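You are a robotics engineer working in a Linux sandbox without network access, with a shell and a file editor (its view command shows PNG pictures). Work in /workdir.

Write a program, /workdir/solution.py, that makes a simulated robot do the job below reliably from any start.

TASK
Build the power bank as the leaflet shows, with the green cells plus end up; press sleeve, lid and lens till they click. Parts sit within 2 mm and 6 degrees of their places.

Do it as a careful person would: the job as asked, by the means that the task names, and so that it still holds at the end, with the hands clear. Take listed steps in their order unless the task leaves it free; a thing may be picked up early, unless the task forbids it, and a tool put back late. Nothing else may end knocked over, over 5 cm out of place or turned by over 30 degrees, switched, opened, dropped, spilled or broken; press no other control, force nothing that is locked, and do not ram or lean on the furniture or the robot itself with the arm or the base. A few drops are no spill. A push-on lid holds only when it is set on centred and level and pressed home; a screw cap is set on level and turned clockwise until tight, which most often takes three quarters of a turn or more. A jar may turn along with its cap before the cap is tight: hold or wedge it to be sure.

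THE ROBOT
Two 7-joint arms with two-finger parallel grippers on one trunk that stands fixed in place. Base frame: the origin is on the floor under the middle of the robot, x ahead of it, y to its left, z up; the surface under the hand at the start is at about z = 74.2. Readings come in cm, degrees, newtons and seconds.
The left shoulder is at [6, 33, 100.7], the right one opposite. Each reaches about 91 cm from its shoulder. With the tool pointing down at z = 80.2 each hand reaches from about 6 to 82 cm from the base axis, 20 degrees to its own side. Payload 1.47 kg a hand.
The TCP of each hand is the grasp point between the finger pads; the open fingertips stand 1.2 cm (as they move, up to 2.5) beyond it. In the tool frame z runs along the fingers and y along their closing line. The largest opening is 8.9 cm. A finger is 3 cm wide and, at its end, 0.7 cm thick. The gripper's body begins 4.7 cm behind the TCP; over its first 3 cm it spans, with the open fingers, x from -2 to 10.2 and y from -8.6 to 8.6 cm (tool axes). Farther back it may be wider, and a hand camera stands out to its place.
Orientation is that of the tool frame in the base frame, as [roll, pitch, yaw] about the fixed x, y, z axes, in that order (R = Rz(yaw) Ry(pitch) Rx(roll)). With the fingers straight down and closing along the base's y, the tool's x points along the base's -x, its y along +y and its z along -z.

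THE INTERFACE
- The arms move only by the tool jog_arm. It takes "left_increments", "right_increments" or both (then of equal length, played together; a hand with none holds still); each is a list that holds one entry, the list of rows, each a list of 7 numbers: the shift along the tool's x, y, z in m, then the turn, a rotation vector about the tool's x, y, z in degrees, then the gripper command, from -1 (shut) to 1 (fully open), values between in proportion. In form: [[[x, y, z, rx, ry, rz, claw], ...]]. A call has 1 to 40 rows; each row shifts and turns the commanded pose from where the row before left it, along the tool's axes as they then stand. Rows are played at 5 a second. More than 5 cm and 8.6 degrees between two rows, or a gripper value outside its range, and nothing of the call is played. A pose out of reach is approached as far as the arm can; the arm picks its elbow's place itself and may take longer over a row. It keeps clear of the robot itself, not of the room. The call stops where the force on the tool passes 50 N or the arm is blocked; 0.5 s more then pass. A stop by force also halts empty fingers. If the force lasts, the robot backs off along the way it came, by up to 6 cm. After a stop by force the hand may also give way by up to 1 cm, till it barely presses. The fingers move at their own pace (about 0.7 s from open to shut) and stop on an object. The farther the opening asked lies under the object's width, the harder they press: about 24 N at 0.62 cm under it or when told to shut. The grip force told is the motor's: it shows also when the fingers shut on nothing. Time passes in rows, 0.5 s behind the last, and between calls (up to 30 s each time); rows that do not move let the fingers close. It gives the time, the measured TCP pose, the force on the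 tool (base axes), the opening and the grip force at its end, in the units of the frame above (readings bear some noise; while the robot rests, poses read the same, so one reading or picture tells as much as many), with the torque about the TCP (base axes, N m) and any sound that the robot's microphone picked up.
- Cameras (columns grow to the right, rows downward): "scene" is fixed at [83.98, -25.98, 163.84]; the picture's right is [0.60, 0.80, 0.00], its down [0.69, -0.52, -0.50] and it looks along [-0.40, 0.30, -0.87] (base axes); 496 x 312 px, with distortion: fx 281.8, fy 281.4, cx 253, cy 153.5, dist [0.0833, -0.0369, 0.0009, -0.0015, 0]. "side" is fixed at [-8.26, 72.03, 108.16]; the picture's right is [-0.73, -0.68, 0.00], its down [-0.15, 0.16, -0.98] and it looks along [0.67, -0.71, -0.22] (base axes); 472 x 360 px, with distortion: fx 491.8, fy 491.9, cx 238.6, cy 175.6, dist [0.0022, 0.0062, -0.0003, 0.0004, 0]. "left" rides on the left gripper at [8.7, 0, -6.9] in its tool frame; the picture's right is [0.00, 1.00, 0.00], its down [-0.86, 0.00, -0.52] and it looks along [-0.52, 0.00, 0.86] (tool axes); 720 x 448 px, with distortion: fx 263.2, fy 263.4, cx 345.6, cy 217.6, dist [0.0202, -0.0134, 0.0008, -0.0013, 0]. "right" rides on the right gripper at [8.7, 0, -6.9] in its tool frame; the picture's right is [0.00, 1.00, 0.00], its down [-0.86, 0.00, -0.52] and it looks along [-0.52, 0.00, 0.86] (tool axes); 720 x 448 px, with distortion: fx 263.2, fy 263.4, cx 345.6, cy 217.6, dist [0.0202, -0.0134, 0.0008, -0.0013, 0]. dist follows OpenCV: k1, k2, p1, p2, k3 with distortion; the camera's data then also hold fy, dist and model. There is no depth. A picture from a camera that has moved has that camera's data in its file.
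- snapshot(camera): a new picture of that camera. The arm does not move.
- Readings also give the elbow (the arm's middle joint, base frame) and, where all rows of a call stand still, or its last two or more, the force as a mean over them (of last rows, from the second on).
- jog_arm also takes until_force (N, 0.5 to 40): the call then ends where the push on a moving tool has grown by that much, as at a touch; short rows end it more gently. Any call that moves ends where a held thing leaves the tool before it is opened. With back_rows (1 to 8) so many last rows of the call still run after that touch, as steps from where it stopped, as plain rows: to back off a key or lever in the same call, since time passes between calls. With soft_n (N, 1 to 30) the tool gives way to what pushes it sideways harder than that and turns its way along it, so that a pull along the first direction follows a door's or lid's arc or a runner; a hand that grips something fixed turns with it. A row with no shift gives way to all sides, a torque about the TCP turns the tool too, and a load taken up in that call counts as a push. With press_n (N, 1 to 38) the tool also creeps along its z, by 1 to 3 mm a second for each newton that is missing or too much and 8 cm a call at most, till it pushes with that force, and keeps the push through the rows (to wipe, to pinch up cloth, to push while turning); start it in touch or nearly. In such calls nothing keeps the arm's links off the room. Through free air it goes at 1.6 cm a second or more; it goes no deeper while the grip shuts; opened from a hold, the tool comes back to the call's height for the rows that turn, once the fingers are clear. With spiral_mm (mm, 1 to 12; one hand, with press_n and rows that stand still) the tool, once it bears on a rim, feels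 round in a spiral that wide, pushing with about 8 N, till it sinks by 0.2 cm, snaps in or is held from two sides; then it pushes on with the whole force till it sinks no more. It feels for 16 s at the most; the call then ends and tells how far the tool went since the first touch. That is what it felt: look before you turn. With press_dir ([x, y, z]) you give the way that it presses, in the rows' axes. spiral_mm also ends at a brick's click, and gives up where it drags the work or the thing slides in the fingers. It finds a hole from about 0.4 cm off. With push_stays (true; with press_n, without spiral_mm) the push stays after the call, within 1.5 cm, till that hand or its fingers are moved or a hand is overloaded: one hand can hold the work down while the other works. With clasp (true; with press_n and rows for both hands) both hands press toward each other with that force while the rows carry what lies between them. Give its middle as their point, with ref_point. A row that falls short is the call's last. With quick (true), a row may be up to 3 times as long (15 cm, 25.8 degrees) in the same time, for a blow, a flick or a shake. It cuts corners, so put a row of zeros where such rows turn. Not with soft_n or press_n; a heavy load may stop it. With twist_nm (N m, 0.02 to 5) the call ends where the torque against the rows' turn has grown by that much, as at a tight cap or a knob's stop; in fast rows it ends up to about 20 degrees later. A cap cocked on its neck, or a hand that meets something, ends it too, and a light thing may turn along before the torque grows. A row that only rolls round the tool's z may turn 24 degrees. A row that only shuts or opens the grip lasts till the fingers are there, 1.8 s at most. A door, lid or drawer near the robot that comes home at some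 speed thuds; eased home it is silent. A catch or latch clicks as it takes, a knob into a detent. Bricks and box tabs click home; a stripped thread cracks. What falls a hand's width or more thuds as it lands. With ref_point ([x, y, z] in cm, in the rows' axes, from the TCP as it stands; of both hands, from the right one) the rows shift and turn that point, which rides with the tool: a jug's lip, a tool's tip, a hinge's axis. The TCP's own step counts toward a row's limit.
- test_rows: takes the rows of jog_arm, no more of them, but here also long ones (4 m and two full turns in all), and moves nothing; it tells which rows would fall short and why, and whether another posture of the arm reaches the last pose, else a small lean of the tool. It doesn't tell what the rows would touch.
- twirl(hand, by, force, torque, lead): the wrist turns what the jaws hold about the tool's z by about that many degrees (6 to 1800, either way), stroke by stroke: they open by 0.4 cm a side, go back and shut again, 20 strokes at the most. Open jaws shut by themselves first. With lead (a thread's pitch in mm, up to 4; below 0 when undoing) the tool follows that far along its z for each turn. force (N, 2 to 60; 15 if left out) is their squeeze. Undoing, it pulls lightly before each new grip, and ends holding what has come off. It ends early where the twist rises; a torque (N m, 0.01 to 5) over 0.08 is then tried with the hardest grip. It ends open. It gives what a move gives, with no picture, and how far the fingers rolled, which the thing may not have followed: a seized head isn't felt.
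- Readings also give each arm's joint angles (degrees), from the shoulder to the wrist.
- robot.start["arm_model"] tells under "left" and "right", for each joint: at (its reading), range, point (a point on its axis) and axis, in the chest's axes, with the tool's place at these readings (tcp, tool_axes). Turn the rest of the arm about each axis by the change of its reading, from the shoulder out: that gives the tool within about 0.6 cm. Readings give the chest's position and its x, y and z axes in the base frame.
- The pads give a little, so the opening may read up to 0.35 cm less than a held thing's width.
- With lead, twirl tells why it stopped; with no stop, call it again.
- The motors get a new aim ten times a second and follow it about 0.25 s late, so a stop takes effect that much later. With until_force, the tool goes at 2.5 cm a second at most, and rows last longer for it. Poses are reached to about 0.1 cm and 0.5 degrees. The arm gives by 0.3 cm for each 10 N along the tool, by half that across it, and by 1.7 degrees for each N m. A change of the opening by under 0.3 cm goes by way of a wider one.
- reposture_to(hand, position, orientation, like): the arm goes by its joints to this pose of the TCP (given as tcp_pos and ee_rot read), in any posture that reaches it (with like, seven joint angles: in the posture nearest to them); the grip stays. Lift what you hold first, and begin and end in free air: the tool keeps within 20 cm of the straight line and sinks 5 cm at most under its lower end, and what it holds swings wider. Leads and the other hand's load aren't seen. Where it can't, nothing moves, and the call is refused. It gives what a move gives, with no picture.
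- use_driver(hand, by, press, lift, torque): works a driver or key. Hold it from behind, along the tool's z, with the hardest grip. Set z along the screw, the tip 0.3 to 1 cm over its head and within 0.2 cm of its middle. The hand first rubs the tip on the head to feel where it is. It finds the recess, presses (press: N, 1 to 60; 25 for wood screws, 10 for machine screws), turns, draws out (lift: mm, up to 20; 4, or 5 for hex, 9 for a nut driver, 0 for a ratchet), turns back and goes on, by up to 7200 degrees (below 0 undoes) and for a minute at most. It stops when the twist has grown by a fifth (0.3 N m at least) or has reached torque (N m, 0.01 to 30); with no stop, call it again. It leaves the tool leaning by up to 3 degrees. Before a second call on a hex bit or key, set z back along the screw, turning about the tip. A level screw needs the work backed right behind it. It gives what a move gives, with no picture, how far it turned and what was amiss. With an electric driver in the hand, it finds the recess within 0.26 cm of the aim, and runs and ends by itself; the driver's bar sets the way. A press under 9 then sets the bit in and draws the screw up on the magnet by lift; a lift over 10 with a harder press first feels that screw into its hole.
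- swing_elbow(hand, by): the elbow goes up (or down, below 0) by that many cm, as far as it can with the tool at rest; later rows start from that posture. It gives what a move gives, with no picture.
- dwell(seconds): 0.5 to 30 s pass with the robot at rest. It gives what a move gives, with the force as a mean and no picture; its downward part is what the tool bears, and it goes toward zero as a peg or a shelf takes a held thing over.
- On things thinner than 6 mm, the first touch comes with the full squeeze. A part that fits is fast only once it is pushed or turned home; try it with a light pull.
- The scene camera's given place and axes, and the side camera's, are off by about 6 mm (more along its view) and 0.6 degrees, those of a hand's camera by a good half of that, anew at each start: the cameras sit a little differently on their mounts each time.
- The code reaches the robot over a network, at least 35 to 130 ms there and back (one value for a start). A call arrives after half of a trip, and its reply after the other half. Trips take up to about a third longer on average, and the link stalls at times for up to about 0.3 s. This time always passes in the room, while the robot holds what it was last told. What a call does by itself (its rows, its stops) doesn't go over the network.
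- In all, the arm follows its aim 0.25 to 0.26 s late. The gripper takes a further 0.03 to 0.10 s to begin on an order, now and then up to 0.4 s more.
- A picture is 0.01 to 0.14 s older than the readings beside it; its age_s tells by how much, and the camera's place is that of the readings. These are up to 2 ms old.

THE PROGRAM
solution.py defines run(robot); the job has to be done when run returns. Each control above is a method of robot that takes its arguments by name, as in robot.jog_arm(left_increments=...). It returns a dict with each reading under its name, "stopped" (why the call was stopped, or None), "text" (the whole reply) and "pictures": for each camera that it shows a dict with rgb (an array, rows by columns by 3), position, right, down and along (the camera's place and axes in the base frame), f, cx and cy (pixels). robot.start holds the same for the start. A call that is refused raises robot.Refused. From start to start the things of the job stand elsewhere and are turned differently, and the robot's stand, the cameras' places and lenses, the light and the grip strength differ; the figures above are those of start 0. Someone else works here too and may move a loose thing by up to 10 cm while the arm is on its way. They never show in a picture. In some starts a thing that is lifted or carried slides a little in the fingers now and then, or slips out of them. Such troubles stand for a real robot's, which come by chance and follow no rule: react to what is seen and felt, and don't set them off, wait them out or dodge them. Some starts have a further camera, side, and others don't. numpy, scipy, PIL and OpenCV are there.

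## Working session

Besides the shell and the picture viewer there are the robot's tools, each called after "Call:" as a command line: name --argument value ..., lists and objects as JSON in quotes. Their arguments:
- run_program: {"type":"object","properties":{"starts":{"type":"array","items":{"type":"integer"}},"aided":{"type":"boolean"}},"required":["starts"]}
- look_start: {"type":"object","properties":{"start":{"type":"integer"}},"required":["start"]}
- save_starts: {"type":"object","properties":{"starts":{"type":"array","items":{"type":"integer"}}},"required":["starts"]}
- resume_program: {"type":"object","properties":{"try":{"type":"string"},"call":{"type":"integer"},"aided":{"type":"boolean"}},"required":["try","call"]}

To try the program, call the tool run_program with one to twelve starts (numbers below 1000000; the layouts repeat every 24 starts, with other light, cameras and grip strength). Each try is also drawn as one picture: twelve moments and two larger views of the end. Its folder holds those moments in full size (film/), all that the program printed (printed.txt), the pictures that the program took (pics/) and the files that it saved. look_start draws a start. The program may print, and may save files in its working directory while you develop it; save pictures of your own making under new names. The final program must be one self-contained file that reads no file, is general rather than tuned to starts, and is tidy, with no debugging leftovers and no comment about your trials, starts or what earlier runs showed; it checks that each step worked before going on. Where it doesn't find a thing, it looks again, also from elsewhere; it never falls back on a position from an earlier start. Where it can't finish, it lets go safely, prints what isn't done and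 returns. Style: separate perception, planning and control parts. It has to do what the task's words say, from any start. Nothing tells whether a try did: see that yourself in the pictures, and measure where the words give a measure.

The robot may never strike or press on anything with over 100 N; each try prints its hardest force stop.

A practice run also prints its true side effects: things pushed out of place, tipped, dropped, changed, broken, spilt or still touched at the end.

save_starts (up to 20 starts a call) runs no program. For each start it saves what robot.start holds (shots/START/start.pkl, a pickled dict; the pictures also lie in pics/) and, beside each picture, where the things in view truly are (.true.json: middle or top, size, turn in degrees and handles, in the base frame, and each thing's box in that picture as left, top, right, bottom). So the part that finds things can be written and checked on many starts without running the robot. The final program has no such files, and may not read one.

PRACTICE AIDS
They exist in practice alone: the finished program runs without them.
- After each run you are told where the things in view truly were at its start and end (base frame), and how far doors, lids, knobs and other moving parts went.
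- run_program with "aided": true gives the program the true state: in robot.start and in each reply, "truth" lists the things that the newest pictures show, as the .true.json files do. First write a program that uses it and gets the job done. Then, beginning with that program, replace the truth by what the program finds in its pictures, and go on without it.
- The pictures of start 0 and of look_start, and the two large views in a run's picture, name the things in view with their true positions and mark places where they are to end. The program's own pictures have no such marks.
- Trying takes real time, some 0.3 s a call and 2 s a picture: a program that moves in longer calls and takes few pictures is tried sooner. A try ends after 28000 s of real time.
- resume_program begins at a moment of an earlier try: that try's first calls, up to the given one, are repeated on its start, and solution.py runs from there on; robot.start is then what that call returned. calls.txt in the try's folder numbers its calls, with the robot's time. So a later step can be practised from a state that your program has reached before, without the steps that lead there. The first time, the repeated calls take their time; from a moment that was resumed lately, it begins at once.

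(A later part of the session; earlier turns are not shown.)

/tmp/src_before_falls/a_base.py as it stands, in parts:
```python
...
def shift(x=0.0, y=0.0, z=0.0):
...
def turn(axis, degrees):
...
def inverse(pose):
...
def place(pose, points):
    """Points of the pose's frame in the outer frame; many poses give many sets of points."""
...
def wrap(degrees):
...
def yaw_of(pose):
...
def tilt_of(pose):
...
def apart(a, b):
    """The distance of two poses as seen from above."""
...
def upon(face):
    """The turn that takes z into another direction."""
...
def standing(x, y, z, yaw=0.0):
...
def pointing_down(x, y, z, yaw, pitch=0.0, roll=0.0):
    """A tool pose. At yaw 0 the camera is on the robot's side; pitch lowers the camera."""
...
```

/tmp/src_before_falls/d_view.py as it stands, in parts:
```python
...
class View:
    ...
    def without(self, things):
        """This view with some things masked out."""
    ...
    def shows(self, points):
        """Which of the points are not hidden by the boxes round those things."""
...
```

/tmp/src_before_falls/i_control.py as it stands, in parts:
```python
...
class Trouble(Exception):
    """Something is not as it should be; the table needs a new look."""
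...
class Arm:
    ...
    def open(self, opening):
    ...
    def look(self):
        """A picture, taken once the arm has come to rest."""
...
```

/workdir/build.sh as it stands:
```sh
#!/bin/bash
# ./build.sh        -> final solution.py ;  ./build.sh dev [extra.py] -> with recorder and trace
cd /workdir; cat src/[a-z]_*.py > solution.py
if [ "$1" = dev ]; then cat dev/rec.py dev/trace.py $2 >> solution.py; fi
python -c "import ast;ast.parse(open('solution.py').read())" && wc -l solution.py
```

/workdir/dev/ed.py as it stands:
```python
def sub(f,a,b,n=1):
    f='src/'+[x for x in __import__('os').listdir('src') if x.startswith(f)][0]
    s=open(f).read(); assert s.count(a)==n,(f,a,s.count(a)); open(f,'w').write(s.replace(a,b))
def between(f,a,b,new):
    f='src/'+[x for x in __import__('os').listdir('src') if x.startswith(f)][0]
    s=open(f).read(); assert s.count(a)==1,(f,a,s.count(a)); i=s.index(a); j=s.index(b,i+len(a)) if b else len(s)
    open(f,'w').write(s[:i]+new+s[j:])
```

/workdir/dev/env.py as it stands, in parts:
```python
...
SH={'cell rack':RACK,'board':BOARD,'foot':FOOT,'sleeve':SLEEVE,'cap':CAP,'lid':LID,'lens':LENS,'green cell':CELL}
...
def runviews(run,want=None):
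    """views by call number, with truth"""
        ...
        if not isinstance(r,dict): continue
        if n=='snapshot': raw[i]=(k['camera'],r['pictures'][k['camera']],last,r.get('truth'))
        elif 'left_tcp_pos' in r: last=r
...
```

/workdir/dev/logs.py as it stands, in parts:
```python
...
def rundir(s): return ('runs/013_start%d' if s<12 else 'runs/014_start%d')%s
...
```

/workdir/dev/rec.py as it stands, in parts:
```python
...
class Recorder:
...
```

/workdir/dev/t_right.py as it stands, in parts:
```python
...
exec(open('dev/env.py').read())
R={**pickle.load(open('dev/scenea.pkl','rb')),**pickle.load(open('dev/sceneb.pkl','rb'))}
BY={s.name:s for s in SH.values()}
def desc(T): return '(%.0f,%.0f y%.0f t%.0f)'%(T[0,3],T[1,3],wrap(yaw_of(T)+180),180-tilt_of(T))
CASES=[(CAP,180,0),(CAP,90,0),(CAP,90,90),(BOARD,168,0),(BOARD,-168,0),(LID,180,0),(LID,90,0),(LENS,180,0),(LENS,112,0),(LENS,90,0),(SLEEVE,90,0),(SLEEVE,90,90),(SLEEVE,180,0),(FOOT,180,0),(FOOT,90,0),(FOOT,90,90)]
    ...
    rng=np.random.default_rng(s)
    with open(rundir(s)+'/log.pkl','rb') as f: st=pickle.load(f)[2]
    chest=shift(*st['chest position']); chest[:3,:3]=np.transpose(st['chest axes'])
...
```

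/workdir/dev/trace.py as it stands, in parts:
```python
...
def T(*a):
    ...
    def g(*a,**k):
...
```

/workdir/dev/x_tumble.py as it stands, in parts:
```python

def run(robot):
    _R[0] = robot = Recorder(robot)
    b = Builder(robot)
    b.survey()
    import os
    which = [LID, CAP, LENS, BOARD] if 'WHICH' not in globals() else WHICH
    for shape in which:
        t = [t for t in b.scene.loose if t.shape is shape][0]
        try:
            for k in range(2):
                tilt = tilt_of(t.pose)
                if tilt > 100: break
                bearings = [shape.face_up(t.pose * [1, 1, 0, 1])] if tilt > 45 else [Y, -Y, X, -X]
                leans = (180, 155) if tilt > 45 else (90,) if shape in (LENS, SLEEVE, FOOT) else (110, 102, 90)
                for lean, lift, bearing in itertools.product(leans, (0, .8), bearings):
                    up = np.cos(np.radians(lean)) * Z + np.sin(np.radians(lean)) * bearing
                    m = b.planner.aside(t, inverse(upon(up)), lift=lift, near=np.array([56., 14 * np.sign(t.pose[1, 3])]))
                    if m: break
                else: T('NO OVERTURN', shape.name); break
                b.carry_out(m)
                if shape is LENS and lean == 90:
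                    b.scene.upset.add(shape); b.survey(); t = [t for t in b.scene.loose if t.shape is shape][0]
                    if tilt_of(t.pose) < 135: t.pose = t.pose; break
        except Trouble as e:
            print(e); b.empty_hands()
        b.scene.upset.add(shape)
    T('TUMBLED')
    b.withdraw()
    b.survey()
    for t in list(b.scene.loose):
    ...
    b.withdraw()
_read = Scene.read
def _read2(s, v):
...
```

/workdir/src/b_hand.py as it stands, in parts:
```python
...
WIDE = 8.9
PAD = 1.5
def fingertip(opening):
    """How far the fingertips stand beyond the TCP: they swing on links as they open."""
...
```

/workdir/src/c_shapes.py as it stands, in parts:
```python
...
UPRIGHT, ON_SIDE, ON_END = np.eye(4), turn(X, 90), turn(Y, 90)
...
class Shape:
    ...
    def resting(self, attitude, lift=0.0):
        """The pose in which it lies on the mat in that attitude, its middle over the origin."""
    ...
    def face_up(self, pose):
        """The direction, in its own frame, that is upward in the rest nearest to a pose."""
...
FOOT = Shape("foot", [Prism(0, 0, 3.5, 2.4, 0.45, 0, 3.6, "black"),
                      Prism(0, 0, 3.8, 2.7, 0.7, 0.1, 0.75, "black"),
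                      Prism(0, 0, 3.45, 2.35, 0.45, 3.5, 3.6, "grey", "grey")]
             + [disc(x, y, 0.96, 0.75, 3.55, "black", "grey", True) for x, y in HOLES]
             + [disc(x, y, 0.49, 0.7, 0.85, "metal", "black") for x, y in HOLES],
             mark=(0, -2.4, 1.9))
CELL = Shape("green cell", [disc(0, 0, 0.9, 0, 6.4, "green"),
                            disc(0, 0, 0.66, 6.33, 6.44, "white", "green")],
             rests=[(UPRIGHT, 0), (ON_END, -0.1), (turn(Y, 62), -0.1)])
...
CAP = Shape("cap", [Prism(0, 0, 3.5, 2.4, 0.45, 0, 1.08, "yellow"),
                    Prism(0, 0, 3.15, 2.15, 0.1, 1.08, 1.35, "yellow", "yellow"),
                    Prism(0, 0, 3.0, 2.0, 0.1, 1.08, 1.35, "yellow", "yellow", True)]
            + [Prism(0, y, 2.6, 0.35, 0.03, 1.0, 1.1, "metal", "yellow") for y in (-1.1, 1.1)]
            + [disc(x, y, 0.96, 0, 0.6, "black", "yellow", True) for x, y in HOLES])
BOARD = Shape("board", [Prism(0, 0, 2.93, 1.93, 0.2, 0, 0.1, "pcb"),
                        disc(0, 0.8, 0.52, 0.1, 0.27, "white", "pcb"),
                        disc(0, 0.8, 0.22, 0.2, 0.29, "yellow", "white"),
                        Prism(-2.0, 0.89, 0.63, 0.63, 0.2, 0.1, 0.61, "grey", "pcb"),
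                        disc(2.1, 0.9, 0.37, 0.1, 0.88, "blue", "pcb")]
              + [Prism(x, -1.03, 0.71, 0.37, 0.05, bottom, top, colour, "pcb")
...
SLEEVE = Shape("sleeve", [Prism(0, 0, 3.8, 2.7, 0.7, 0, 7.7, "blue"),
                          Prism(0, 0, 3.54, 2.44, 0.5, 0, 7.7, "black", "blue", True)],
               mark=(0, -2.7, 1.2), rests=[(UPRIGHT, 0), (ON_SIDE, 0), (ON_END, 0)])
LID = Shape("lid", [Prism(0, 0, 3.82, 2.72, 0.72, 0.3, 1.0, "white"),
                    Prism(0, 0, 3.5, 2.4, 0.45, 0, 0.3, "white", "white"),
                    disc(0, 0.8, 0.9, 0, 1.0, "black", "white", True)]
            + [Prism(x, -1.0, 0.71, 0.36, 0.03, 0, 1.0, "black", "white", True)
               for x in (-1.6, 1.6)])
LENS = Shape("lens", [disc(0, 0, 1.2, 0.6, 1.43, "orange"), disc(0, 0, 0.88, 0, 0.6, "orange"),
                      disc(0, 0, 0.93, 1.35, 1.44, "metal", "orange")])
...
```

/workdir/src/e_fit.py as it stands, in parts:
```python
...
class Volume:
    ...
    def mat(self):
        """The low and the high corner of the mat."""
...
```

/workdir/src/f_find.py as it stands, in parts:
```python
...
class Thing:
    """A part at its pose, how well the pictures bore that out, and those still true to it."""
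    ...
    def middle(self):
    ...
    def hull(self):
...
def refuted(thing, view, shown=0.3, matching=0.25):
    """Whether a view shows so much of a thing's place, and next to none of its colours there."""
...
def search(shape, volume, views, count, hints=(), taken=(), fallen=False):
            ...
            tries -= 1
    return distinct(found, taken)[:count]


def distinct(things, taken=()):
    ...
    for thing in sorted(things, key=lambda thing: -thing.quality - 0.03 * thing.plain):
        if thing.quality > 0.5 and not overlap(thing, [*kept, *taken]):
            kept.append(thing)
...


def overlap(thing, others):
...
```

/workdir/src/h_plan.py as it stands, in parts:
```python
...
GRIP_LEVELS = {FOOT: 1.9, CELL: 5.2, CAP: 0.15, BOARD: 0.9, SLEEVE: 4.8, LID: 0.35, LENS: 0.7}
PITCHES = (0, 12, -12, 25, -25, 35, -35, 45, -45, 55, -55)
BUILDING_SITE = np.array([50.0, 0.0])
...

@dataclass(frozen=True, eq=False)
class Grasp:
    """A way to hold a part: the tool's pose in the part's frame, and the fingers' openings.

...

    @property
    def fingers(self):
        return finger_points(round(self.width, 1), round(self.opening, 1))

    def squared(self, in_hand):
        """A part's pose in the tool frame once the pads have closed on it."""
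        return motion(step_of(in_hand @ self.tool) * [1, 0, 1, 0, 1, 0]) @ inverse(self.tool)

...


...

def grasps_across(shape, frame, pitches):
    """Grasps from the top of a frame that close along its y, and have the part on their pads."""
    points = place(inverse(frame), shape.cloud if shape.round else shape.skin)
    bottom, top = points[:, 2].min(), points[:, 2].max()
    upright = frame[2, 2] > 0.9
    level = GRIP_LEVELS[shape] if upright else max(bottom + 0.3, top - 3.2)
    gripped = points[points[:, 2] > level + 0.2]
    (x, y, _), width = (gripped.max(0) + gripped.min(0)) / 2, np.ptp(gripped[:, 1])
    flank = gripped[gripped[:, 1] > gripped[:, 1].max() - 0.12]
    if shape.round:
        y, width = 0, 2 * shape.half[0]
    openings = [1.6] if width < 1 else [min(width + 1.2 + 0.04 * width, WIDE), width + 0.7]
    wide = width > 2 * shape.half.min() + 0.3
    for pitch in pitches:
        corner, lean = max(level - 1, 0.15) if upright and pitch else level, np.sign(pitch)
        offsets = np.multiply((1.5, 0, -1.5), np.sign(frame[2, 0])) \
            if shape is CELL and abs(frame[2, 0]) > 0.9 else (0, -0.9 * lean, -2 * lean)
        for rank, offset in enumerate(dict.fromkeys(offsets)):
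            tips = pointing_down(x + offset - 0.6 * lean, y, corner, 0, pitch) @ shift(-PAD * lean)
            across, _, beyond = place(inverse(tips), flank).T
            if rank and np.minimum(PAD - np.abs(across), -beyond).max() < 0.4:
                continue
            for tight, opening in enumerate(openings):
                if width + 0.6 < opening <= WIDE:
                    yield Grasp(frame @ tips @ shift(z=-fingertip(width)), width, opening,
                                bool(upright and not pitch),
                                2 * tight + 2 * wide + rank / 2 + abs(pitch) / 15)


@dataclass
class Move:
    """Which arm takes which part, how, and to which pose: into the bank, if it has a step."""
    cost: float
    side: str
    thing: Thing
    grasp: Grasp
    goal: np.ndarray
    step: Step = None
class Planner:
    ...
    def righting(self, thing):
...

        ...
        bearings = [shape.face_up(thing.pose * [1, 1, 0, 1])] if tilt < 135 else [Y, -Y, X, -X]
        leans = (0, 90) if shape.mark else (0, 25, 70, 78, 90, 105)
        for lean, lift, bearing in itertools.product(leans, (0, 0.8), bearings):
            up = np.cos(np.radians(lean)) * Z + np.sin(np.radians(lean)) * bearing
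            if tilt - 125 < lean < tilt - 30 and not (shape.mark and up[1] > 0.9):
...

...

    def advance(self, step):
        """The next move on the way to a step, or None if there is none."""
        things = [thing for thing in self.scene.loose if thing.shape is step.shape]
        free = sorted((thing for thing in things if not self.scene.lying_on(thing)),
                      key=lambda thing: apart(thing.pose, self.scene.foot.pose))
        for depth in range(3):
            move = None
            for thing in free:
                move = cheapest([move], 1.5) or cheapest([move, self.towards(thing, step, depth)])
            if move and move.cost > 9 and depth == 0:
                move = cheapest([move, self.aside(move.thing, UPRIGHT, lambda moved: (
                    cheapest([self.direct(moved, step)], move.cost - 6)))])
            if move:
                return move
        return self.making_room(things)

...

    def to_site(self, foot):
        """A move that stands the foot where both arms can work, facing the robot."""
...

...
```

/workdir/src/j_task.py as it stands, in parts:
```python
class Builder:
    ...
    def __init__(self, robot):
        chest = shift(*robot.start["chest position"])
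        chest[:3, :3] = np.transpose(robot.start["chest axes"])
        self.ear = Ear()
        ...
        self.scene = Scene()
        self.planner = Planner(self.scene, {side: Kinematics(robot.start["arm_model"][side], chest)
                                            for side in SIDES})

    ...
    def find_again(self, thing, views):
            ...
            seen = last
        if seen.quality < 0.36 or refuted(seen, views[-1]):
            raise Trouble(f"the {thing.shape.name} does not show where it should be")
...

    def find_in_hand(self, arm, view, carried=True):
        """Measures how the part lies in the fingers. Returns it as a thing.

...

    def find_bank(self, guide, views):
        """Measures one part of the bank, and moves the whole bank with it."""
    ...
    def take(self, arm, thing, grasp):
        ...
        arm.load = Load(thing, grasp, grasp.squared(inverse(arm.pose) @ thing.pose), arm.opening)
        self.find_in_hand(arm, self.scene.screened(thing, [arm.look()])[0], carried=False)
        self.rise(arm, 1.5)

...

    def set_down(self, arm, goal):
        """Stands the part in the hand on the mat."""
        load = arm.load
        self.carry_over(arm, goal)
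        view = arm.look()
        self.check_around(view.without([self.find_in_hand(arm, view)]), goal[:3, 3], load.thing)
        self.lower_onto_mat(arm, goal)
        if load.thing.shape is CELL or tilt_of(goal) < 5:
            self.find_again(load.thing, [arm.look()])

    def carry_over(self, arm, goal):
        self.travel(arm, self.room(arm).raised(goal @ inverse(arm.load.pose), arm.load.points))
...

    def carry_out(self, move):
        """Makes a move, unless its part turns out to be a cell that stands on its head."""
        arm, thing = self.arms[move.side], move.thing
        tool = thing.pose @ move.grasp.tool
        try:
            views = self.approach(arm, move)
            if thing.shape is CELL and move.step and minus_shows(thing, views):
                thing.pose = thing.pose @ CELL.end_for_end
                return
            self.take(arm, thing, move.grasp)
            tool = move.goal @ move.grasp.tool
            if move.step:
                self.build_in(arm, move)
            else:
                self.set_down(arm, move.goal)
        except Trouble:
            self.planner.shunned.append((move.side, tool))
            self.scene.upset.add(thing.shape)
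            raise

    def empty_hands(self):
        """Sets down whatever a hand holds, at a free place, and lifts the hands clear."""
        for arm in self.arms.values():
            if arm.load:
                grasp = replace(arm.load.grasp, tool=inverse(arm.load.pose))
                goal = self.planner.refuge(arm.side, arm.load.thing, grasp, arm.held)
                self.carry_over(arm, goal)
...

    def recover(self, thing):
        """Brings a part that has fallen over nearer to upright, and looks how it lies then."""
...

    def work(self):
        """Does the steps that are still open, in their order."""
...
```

View /workdir/dev/m.png

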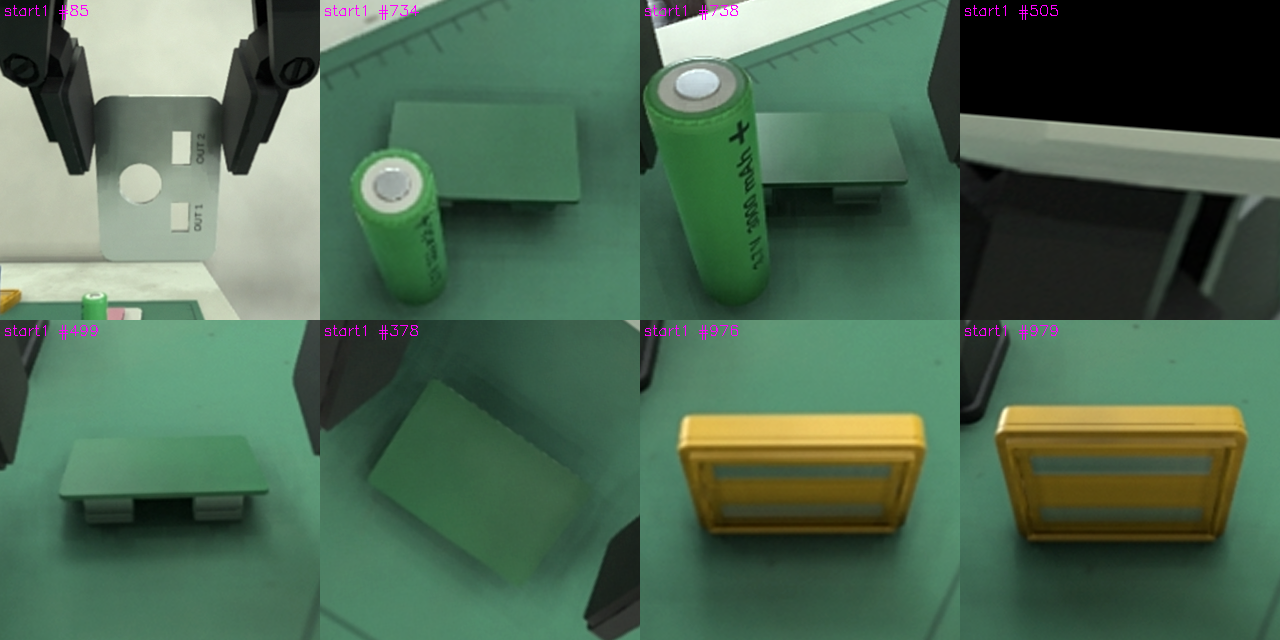

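```bash
cd /workdir && python - <<'EOF'
import sys; sys.path.insert(0,'dev')
from ed import *
sub('f','''    @property
    def plain(self):''','''    @property
    def fallen(self):
        """Whether it has fallen over. A cell may lie about in any way."""
        return self.shape is not CELL and tilt_of(self.pose) > 35

    @property
    def plain(self):''')
sub('f','    return distinct(found, taken)[:count]\n','    return distinct([thing for thing in found if thing.quality > 0.5 - 0.1 * fallen], taken)[:count]\n')
sub('f','        if thing.quality > 0.5 and not overlap(thing, [*kept, *taken]):','        if not overlap(thing, [*kept, *taken]):')
sub('j','''        if seen.quality < 0.36 or refuted(seen, views[-1]):''','''        if seen.quality < 0.36 or refuted(seen, views[-1]) and not thing.fallen:''')
between('j','    def find_in_hand','    def find_bank','''    def find_in_hand(self, arm, view, carried=True, needed=True):
        """Measures how the part lies in the fingers, as far as that shows. Returns it as a thing."""
        load, shape = arm.load, arm.load.thing.shape
        pose, quality = seen_in_hand(shape, load.grasp.squared(load.pose), view, carried)
        if quality > 0.35:
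            load.pose = pose
        elif needed:
            raise Trouble(f"the {shape.name} does not show in the fingers as it should")
        return Thing(shape, arm.held)

''')
sub('j','as far as that shows. Returns it as a thing','if that shows. Returns it as a thing')
sub('j','''        self.find_in_hand(arm, self.scene.screened(thing, [arm.look()])[0], carried=False)
''','''        view = self.scene.screened(thing, [arm.look()])[0]
        self.find_in_hand(arm, view, carried=False, needed=False)
''')
between('j','    def set_down','    def carry_over','''    def set_down(self, arm, goal):
        """Stands the part in the hand on the mat."""
        self.carry_over(arm, goal)
        view = arm.look()
        view = view.without([self.find_in_hand(arm, view, needed=False)])
        self.check_around(view, goal[:3, 3], arm.load.thing)
        self.lower_onto_mat(arm, goal)

''')
sub('j','''                self.set_down(arm, move.goal)
        except''','''                self.set_down(arm, move.goal)
                if not move.toppling:
                    self.find_again(thing, [arm.look()])
        except''') if False else None
between('j','    def carry_out','    def empty_hands','''    def carry_out(self, move):
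        """Makes a move, unless its part turns out to be a cell that stands on its head."""
        arm, thing = self.arms[move.side], move.thing
        tool, fallen = thing.pose @ move.grasp.tool, thing.fallen
        try:
            views = self.approach(arm, move)
            if thing.shape is CELL and move.step and minus_shows(thing, views):
                thing.pose = thing.pose @ CELL.end_for_end
                return
            self.take(arm, thing, move.grasp)
            tool = move.goal @ move.grasp.tool
            if move.step:
                self.build_in(arm, move)
                return
            self.set_down(arm, move.goal)
            if not fallen:
                self.find_again(thing, [arm.look()])
        except Trouble:
            self.planner.shunned.append((move.side, tool))
            self.scene.upset.add(thing.shape)
            raise
        if fallen:
            self.scene.upset.add(thing.shape)
            self.survey()

''')
between('j','    def recover(self','    def work','''    def advance(self, step):
        """Does the next thing that a step needs."""
        things = [thing for thing in self.scene.loose if thing.shape is step.shape]
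        if not things:
            raise Trouble(f"the {step.shape.name} is not to be found")
        if step.shape is FOOT and not things[0].fallen:
            self.place_foot(things[0])
        elif self.scene.built and (thing := self.scene.in_place(step)):
            self.adopt(step, thing)
        elif move := self.planner.advance(step):
            self.carry_out(move)
        else:
            raise Trouble(f"there is no way to take the {step.shape.name}")

''')
between('h','    def advance(self, step)','    def to_site','''    def onward(self, things, step):
        """The first of the fewest moves that build one of some parts in."""
        free = sorted((thing for thing in things if not self.scene.lying_on(thing)),
                      key=lambda thing: apart(thing.pose, self.scene.foot.pose))
        for depth in range(3):
            move = None
            for thing in free:
                move = cheapest([move], 1.5) or cheapest([move, self.towards(thing, step, depth)])
            if move and move.cost > 9 and depth == 0:
                move = cheapest([move, self.aside(move.thing, UPRIGHT, lambda moved: (
                    cheapest([self.direct(moved, step)], move.cost - 6)))])
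            if move:
                return move
        return None

    def recovery(self, thing):
        """A move that rights a fallen part, or takes it to where it can be righted."""
        lying = inverse(upon(thing.shape.face_up(thing.pose)))
        return self.righting(thing) or self.aside(thing, lying, self.righting)

    def making_room(self, things):
        """A move that takes a neighbour away from one of some parts."""
        pairs = sorted(((apart(thing.pose, other.pose), other) for thing in things
                        for other in self.scene.loose if other is not thing), key=lambda p: p[0])
        moves = (self.aside(other, UPRIGHT) for distance, other in pairs if distance < 10)
        return next(filter(None, moves), None)

    def advance(self, step):
        """The next move on the way to a step, or None if there is none."""
        things = [thing for thing in self.scene.loose if thing.shape is step.shape]
        move = self.recovery(things[0]) if things[0].fallen else self.onward(things, step)
        return move or self.making_room(things)

''')
EOF
cat >> dev/env.py <<'EOF'
def replay(run,a,b,upset=(),first=62):
    """scene and planner from the snapshots between two calls (nothing built)"""
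    L=load('runs/'+run,False); st=L[0][2]; ks=[i for i,(n,k,r) in enumerate(L) if n=='snapshot' and a<=i<=b]; del L
    V=list(runviews('runs/'+run,ks).values()); S=Scene(); S.upset=set(upset); S.read(V)
    chest=shift(*st['chest position']); chest[:3,:3]=np.transpose(st['chest axes'])
    return S,Planner(S,{h:Kinematics(st['arm_model'][h],chest) for h in SIDES}),V
def freeze(S): return S.mat,S.clutter,[(t.shape.name,t.pose,t.quality) for t in S.things],S.leaflet
def thaw(run,z):
    BY={s.name:s for s in SH.values()}
    with open('runs/'+run+'/log.pkl','rb') as f: st=pickle.load(f)[2]
    chest=shift(*st['chest position']); chest[:3,:3]=np.transpose(st['chest axes'])
    S=Scene(); S.mat,S.clutter,th,S.leaflet=z; th=[Thing(BY[n],p,q) for n,p,q in th]; S.racks,S.loose=th[:1],th[1:]
    return S,Planner(S,{h:Kinematics(st['arm_model'][h],chest) for h in SIDES})
def desc(T): return '(%.0f,%.0f y%.0f t%.0f)'%(T[0,3],T[1,3],wrap(yaw_of(T)+180),180-tilt_of(T))
EOF
cat > dev/t_x.py <<'EOF'
from env import *
import os
if not os.path.exists('/tmp/s365.pkl'):
    S,P,V=replay('030_start1',265,365,[BOARD]); pickle.dump(freeze(S),open('/tmp/s365.pkl','wb'))
S,P=thaw('030_start1',pickle.load(open('/tmp/s365.pkl','rb')))
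t=[t for t in S.loose if t.shape is BOARD][0]; print(t.middle,tilt_of(t.pose),t.hull[:,2].min())
room=P.room(t)
for lean in (70,78):
  for bearing in (Y,-Y,X,-X):
    up=np.cos(np.radians(lean))*Z+np.sin(np.radians(lean))*bearing; rest=BOARD.resting(inverse(upon(up)),0.8)
    G=[g for p in (t,Thing(BOARD,rest)) for g in grasps(p) if over_table(rest@g.tool,g.fingers)]
    G2=[g for g in G if over_table(t.pose@g.tool,g.fingers)]
    G3=[g for g in G2 if room.crowding(t.pose@g.tool,g.fingers)<99]
    pk=list(P.picks(t,room,G))
    print(lean,bearing,len(G),len(G2),len(G3),len(pk),[(round(c,1),s,desc(t.pose@g.tool)) for c,s,g in pk[:3]],[desc(t.pose@g.tool) for g in G2[:4]])
EOF
python dev/t_x.py
```

```text
[ 69.58 -10.94  74.54] 167.92631562129174 74.020203731078
70 [0. 1. 0.] 156 0 0 0 [] []
70 [-0. -1. -0.] 164 2 0 0 [] ['(68,-11 y-4 t33)', '(68,-11 y-4 t33)']
70 [1. 0. 0.] 170 0 0 0 [] []
70 [-1. -0. -0.] 172 0 0 0 [] []
78 [0. 1. 0.] 162 0 0 0 [] []
78 [-0. -1. -0.] 170 6 0 0 [] ['(69,-11 y-4 t33)', '(69,-11 y-4 t33)', '(68,-11 y-4 t33)', '(68,-11 y-4 t33)']
78 [1. 0. 0.] 178 0 0 0 [] []
78 [-1. -0. -0.] 180 0 0 0 [] []
```

```bash
cd /workdir && python - <<'EOF'
import sys; sys.path.insert(0,'dev')
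from ed import *
between('h','def grasps_across','@dataclass\nclass Move','''def grasps_across(shape, frame, pitches):
    """Grasps from the top of a frame that close along its y, and have the part on their pads."""
    points = place(inverse(frame), shape.cloud if shape.round else shape.skin)
    bottom, top = points[:, 2].min(), points[:, 2].max()
    upright = frame[2, 2] > 0.9
    level = GRIP_LEVELS[shape] if upright else max(bottom + 0.3, top - 3.2)
    gripped = points[points[:, 2] > level + 0.2]
    (x, y, _), width = (gripped.max(0) + gripped.min(0)) / 2, np.ptp(gripped[:, 1])
    flank = gripped[gripped[:, 1] > gripped[:, 1].max() - 0.07]
    if shape.round:
        y, width = 0, 2 * shape.half[0]
    openings = [1.6] if width < 1 else [min(width + 1.2 + 0.04 * width, WIDE), width + 0.7]
    wide = width > 2 * shape.half.min() + 0.3
    for pitch in pitches:
        corner, lean = max(level - 1, 0.15) if upright and pitch else level, np.sign(pitch)
        for rank, (along, up) in enumerate(grip_offsets(shape, frame, lean)):
            tips = pointing_down(x + along, y, corner + up, 0, pitch) @ shift(-PAD * lean)
            across, _, beyond = place(inverse(tips), flank).T
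            if rank and np.minimum(PAD - np.abs(across), -beyond).max() < 0.4:
                continue
            for tight, opening in enumerate(openings):
                if width + 0.6 < opening <= WIDE:
                    yield Grasp(frame @ tips @ shift(z=-fingertip(width)), width, opening,
                                bool(upright and not pitch),
                                2 * tight + 2 * wide + rank / 2 + abs(pitch) / 15)


def grip_offsets(shape, frame, lean):
    """Places for the pads' lowest corner, along a frame's x and upward; the best comes first."""
    if shape is CELL and abs(frame[2, 0]) > 0.9:
        return [(along * np.sign(frame[2, 0]) - 0.6 * lean, 0) for along in (1.5, 0, -1.5)]
    if shape is CELL or not lean:
        return [(-0.6 * lean, 0)]
    return [(-back * lean, up) for up in (0, 0.3) for back in (0.6, 1.5, 2.6)]


''')
sub('h','''        leans = (0, 90) if shape.mark else (0, 25, 70, 78, 90, 105)
        for lean, lift, bearing in itertools.product(leans, (0, 0.8), bearings):
''','''        for lean, lift, bearing in itertools.product(LEANS[shape], (0, 0.8), bearings):
''')
sub('h','''PITCHES = (''','''LEANS = {FOOT: (0, 90), SLEEVE: (0, 90), LENS: (0, 25, 90), BOARD: (0, 25, 62, 70, 78),
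         CAP: (0, 25, 70, 78, 90), LID: (0, 25, 70, 78, 90)}
PITCHES = (''')
EOF
python dev/t_x.py; cat > dev/t_right2.py <<'EOF'
from env import *
R={**pickle.load(open('dev/scenea.pkl','rb')),**pickle.load(open('dev/sceneb.pkl','rb'))}
CASES=[(BOARD,168,0),(BOARD,168,0),(CAP,180,0),(LID,180,0),(LENS,180,0),(LENS,90,0),(SLEEVE,90,0),(FOOT,90,90)]
for s in map(int,sys.argv[1:]):
    rng=np.random.default_rng(s); S,P=thaw(rundir(s)[5:],R[s]); S.loose=[t for t in S.loose if t.shape is not CELL]; out=[]
    for shape,lean,spin in CASES:
        t=[t for t in S.loose if t.shape is shape][0]; keep=t.pose; room=P.room(t)
        while True:
            t.pose=standing(rng.uniform(36,73),rng.uniform(-32,32),-.1*(shape is BOARD),rng.uniform(0,360))@shape.resting(turn(X,lean)@turn(Z,spin))
            if room.clearance(t.cloud)>=.25: break
        o=[]; t0=time.time(); at='(%.0f,%.0f f%.0f)'%(*t.middle[:2],room.space[room.index(t.middle)])
        for n in range(4):
            m=P.recovery(t)
            if not m: o.append('NONE'+at); break
            o.append('%.0f'%tilt_of(m.goal)); t.pose=m.goal
            if tilt_of(m.goal)<80: break
        out.append('%s%d>%s %.0fs'%(shape.name,lean,'>'.join(o),time.time()-t0)); t.pose=keep
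    print(s,'; '.join(out),flush=True)
EOF
python dev/t_right2.py 0 2 4 6 8 10 > /tmp/r0.txt & python dev/t_right2.py 1 3 5 7 9 11 > /tmp/r5.txt; wait; cat /tmp/r0.txt /tmp/r5.txt
```

```text
[ 69.58 -10.94  74.54] 167.92631562129174 74.020203731078
70 [0. 1. 0.] 258 0 0 0 [] []
70 [-0. -1. -0.] 316 6 0 0 [] ['(68,-11 y-4 t33)', '(68,-11 y-4 t33)', '(68,-11 y-4 t33)', '(68,-11 y-4 t33)']
70 [1. 0. 0.] 324 0 0 0 [] []
70 [-1. -0. -0.] 330 0 0 0 [] []
78 [0. 1. 0.] 272 0 0 0 [] []
78 [-0. -1. -0.] 330 14 0 0 [] ['(69,-11 y-4 t33)', '(69,-11 y-4 t33)', '(68,-11 y-4 t33)', '(68,-11 y-4 t33)']
78 [1. 0. 0.] 340 0 0 0 [] []
78 [-1. -0. -0.] 346 0 0 0 [] []
0 board168>70 2s; board168>78 3s; cap180>78 3s; lid180>90>0 3s; lens180>90>0 2s; lens90>0 0s; sleeve90>0 1s; foot90>90>0 4s
2 board168>70 2s; board168>70 2s; cap180>90>0 3s; lid180>78 2s; lens180>90>25 3s; lens90>25 1s; sleeve90>0 1s; foot90>0 0s
4 board168>180>78 10s; board168>78 3s; cap180>90>0 5s; lid180>78 2s; lens180>90>25 3s; lens90>0 0s; sleeve90>0 0s; foot90>0 0s
6 board168>70 2s; board168>78 2s; cap180>70 1s; lid180>90>25 3s; lens180>90>0 1s; lens90>90>0 2s; sleeve90>90>0 2s; foot90>0 1s
8 board168>70 2s; board168>70 2s; cap180>70 1s; lid180>78 2s; lens180>90>0 1s; lens90>0 0s; sleeve90>90>0 4s; foot90>90>0 4s
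10 board168>70 2s; board168>180>78 9s; cap180>90>0 3s; lid180>78 2s; lens180>90>25 3s; lens90>25 1s; sleeve90>0 0s; foot90>0 1s
1 board168>180>78 10s; board168>180>78 10s; cap180>70 1s; lid180>78 1s; lens180>90>0 1s; lens90>0 0s; sleeve90>0 1s; foot90>0 0s
3 board168>70 2s; board168>70 2s; cap180>70 1s; lid180>78 2s; lens180>90>0 1s; lens90>NONE(69,5 f2) 1s; sleeve90>0 1s; foot90>0 0s
5 board168>70 2s; board168>180>78 11s; cap180>70 1s; lid180>78 2s; lens180>90>25 3s; lens90>0 0s; sleeve90>0 1s; foot90>0 0s
7 board168>70 2s; board168>70 2s; cap180>70 2s; lid180>90>0 4s; lens180>90>0 1s; lens90>0 1s; sleeve90>0 0s; foot90>0 0s
9 board168>180>78 8s; board168>70 2s; cap180>70 1s; lid180>90>0 3s; lens180>90>25 2s; lens90>0 0s; sleeve90>0 0s; foot90>0 0s
11 board168>70 1s; board168>70 1s; cap180>70 1s; lid180>78 1s; lens180>180>90>0 3s; lens90>0 0s; sleeve90>0 0s; foot90>90>0 2s
```

```bash
cd /workdir && python - <<'EOF'
s=open('dev/x_tumble.py').read()
i=s.index('def run'); j=s.index('_read = Scene.read')
s=s[:i]+'''def run(robot):
    _R[0] = robot = Recorder(robot)
    b = Builder(robot)
    b.survey()
    survey, again = b.survey, b.find_again
    b.survey = lambda: None
    for shape in WHICH:
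        t = [t for t in b.scene.loose if t.shape is shape][0]
        try:
            for k in range(2):
                tilt = tilt_of(t.pose)
                if tilt > 100: break
                bearings = [shape.face_up(t.pose * [1, 1, 0, 1])] if tilt > 45 else [Y, -Y, X, -X]
                leans = (180, 155) if tilt > 45 else (90,) if shape in (LENS, SLEEVE, FOOT) else (110, 102, 90)
                for lean, lift, bearing in itertools.product(leans, (0, .8), bearings):
                    up = np.cos(np.radians(lean)) * Z + np.sin(np.radians(lean)) * bearing
                    m = b.planner.aside(t, inverse(upon(up)), lift=lift, near=np.array([56., 14 * np.sign(t.pose[1, 3])]))
                    if m: break
                else: T('NO OVERTURN', shape.name); break
                b.carry_out(m)
        except Trouble as e:
            print(e); b.empty_hands()
        b.scene.upset.add(shape)
        if tilt_of(t.pose) > 100: survey()
    T('TUMBLED')
    b.survey = survey
    b.build()
WHICH = [LID, LENS, SLEEVE, FOOT]
'''+s[j:]
open('dev/x_tumble.py','w').write(s)
EOF
./build.sh dev dev/x_tumble.py
```

```text
2506 solution.py
```

Call:
run_program --starts '[7,14]' --aided true

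```text
start 7: the program ran to its end; ended at 2155 s after 1324 calls; force stops 0; side effects: none; picture: runs/031_start7/film.png
truly, at the start (base frame, cm): power bank foot middle [45.0, 16.6, 76.0], turned -121.0 degrees; green cell middle [38.8, 26.2, 77.4], turned 153.0 degrees; green cell middle [54.1, 17.9, 77.9], turned -90.0 degrees; green cell middle [39.1, -3.4, 77.4], turned 180.0 degrees; green cell middle [65.0, 19.7, 77.4], turned -25.0 degrees; green cell middle [66.9, -3.2, 77.4], turned -83.0 degrees; green cell middle [60.2, 2.2, 77.4], turned 105.0 degrees; yellow contact cap middle [41.3, -20.6, 74.9], turned -27.0 degrees; green charger board middle [45.7, -11.0, 74.8], turned -10.0 degrees; blue sleeve middle [62.0, -35.5, 78.0], turned 138.0 degrees; white top lid middle [58.9, -8.6, 74.7], turned -95.0 degrees; orange torch lens middle [46.3, -5.4, 74.9], turned 142.0 degrees; rusty cell middle [54.1, 13.1, 77.9], turned -90.0 degrees; rusty cell middle [58.9, 17.9, 77.9], turned -90.0 degrees; cell rack middle [56.5, 15.5, 75.3], turned -90.0 degrees; cross screwdriver middle [54.5, 35.0, 75.5], turned 0.0 degrees
truly, at the end (base frame, cm): power bank foot middle [48.3, -1.0, 76.0], turned -91.0 degrees; green cell middle [47.3, -3.2, 78.2], turned -46.0 degrees; green cell middle [47.3, 1.2, 78.2], turned 142.0 degrees; green cell middle [49.5, 1.2, 78.2], turned -16.0 degrees; green cell middle [47.2, -1.0, 78.2], turned 132.0 degrees; green cell middle [49.4, -3.3, 78.2], turned 83.0 degrees; green cell middle [49.5, -1.0, 78.2], turned -108.0 degrees; yellow contact cap middle [48.3, -1.0, 81.4], turned -91.0 degrees; green charger board middle [48.3, -1.0, 82.4], turned -91.0 degrees; blue sleeve middle [48.3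, -1.0, 78.9], turned -91.0 degrees; white top lid middle [48.3, -1.0, 82.9], turned -91.0 degrees; orange torch lens middle [49.1, -1.0, 83.6], turned -74.0 degrees; parts stand middle [48.5, -30.0, 74.8], turned -90.0 degrees; cross screwdriver middle [54.5, 35.0, 75.5], turned 0.0 degrees; blue face plate middle [54.5, 47.0, 74.6], turned 0.0 degrees; rusty cell middle [58.9, 17.9, 77.9], turned -90.0 degrees
the lid does not show where it should be
Looking again, as the cap does not show where it should be.
Looking again, as the lid does not click home.
Looking again, as the bank does not show where it should be.
Looking again, as the lid does not click home.
The power bank is built.

start 14: the program ran to its end; ended at 2561 s after 1574 calls; force stops 0; side effects: none; picture: runs/031_start14/film.png
truly, at the start (base frame, cm): power bank foot middle [54.0, -4.2, 76.0], turned -29.0 degrees; green cell middle [45.4, 25.5, 77.4], turned 130.0 degrees; green cell middle [53.1, 14.7, 77.9], turned -84.0 degrees; green cell middle [45.0, 8.6, 77.4], turned 29.0 degrees; green cell middle [67.2, 21.4, 77.4], turned -30.0 degrees; green cell middle [65.5, 14.5, 77.4], turned 76.0 degrees; green cell middle [67.9, 0.7, 77.4], turned -29.0 degrees; yellow contact cap middle [72.3, -28.6, 74.9], turned -96.0 degrees; green charger board middle [48.9, -33.1, 75.1], turned 50.0 degrees; blue sleeve middle [42.8, -1.3, 78.0], turned 137.0 degrees; white top lid middle [61.9, -19.1, 74.7], turned 179.0 degrees; orange torch lens middle [56.1, -13.4, 74.9], turned 8.0 degrees; rusty cell middle [53.6, 9.9, 77.9], turned -84.0 degrees; rusty cell middle [57.9, 15.2, 77.9], turned -84.0 degrees; cell rack middle [55.7, 12.5, 75.3], turned -84.0 degrees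; cross screwdriver middle [54.5, 35.0, 75.5], turned 0.0 degrees
truly, at the end (base frame, cm): power bank foot middle [44.4, -1.6, 76.0], turned -88.0 degrees; green cell middle [43.3, 0.6, 78.2], turned -70.0 degrees; green cell middle [45.5, -1.6, 78.2], turned -130.0 degrees; green cell middle [45.5, 0.7, 78.2], turned 165.0 degrees; green cell middle [43.3, -1.6, 78.2], turned 120.0 degrees; green cell middle [45.5, -3.7, 78.2], turned -134.0 degrees; green cell middle [43.3, -3.8, 78.2], turned -46.0 degrees; yellow contact cap middle [44.4, -1.6, 81.4], turned 91.0 degrees; green charger board middle [44.4, -1.6, 82.4], turned -89.0 degrees; blue sleeve middle [44.4, -1.6, 78.9], turned -89.0 degrees; white top lid middle [44.4, -1.5, 83.2], turned 92.0 degrees; orange torch lens middle [45.2, -1.5, 83.2], turned -43.0 degrees; parts stand middle [44.5, -31.9, 74.8], turned -125.0 degrees; cross screwdriver middle [54.5, 35.0, 75.5], turned 0.0 degrees; blue face plate middle [54.5, 47.0, 74.6], turned 0.0 degrees; rusty cell middle [57.9, 15.2, 77.9], turned -84.0 degrees
the lid does not show where it should be
the sleeve has left the fingers
Looking again, as the bank does not show where it should be.
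The lid is pressed down to its place, but no click was heard.
Looking again, as the lens does not click home.
Looking again, as the lens does not click home.
Looking again, as the lens does not click home.
Looking again, as the lens does not click home.
Looking again, as the lens does not click home.
Looking again, as the lens does not click home.
Looking again, as the lens does not click home.
Not built in: lens.
```

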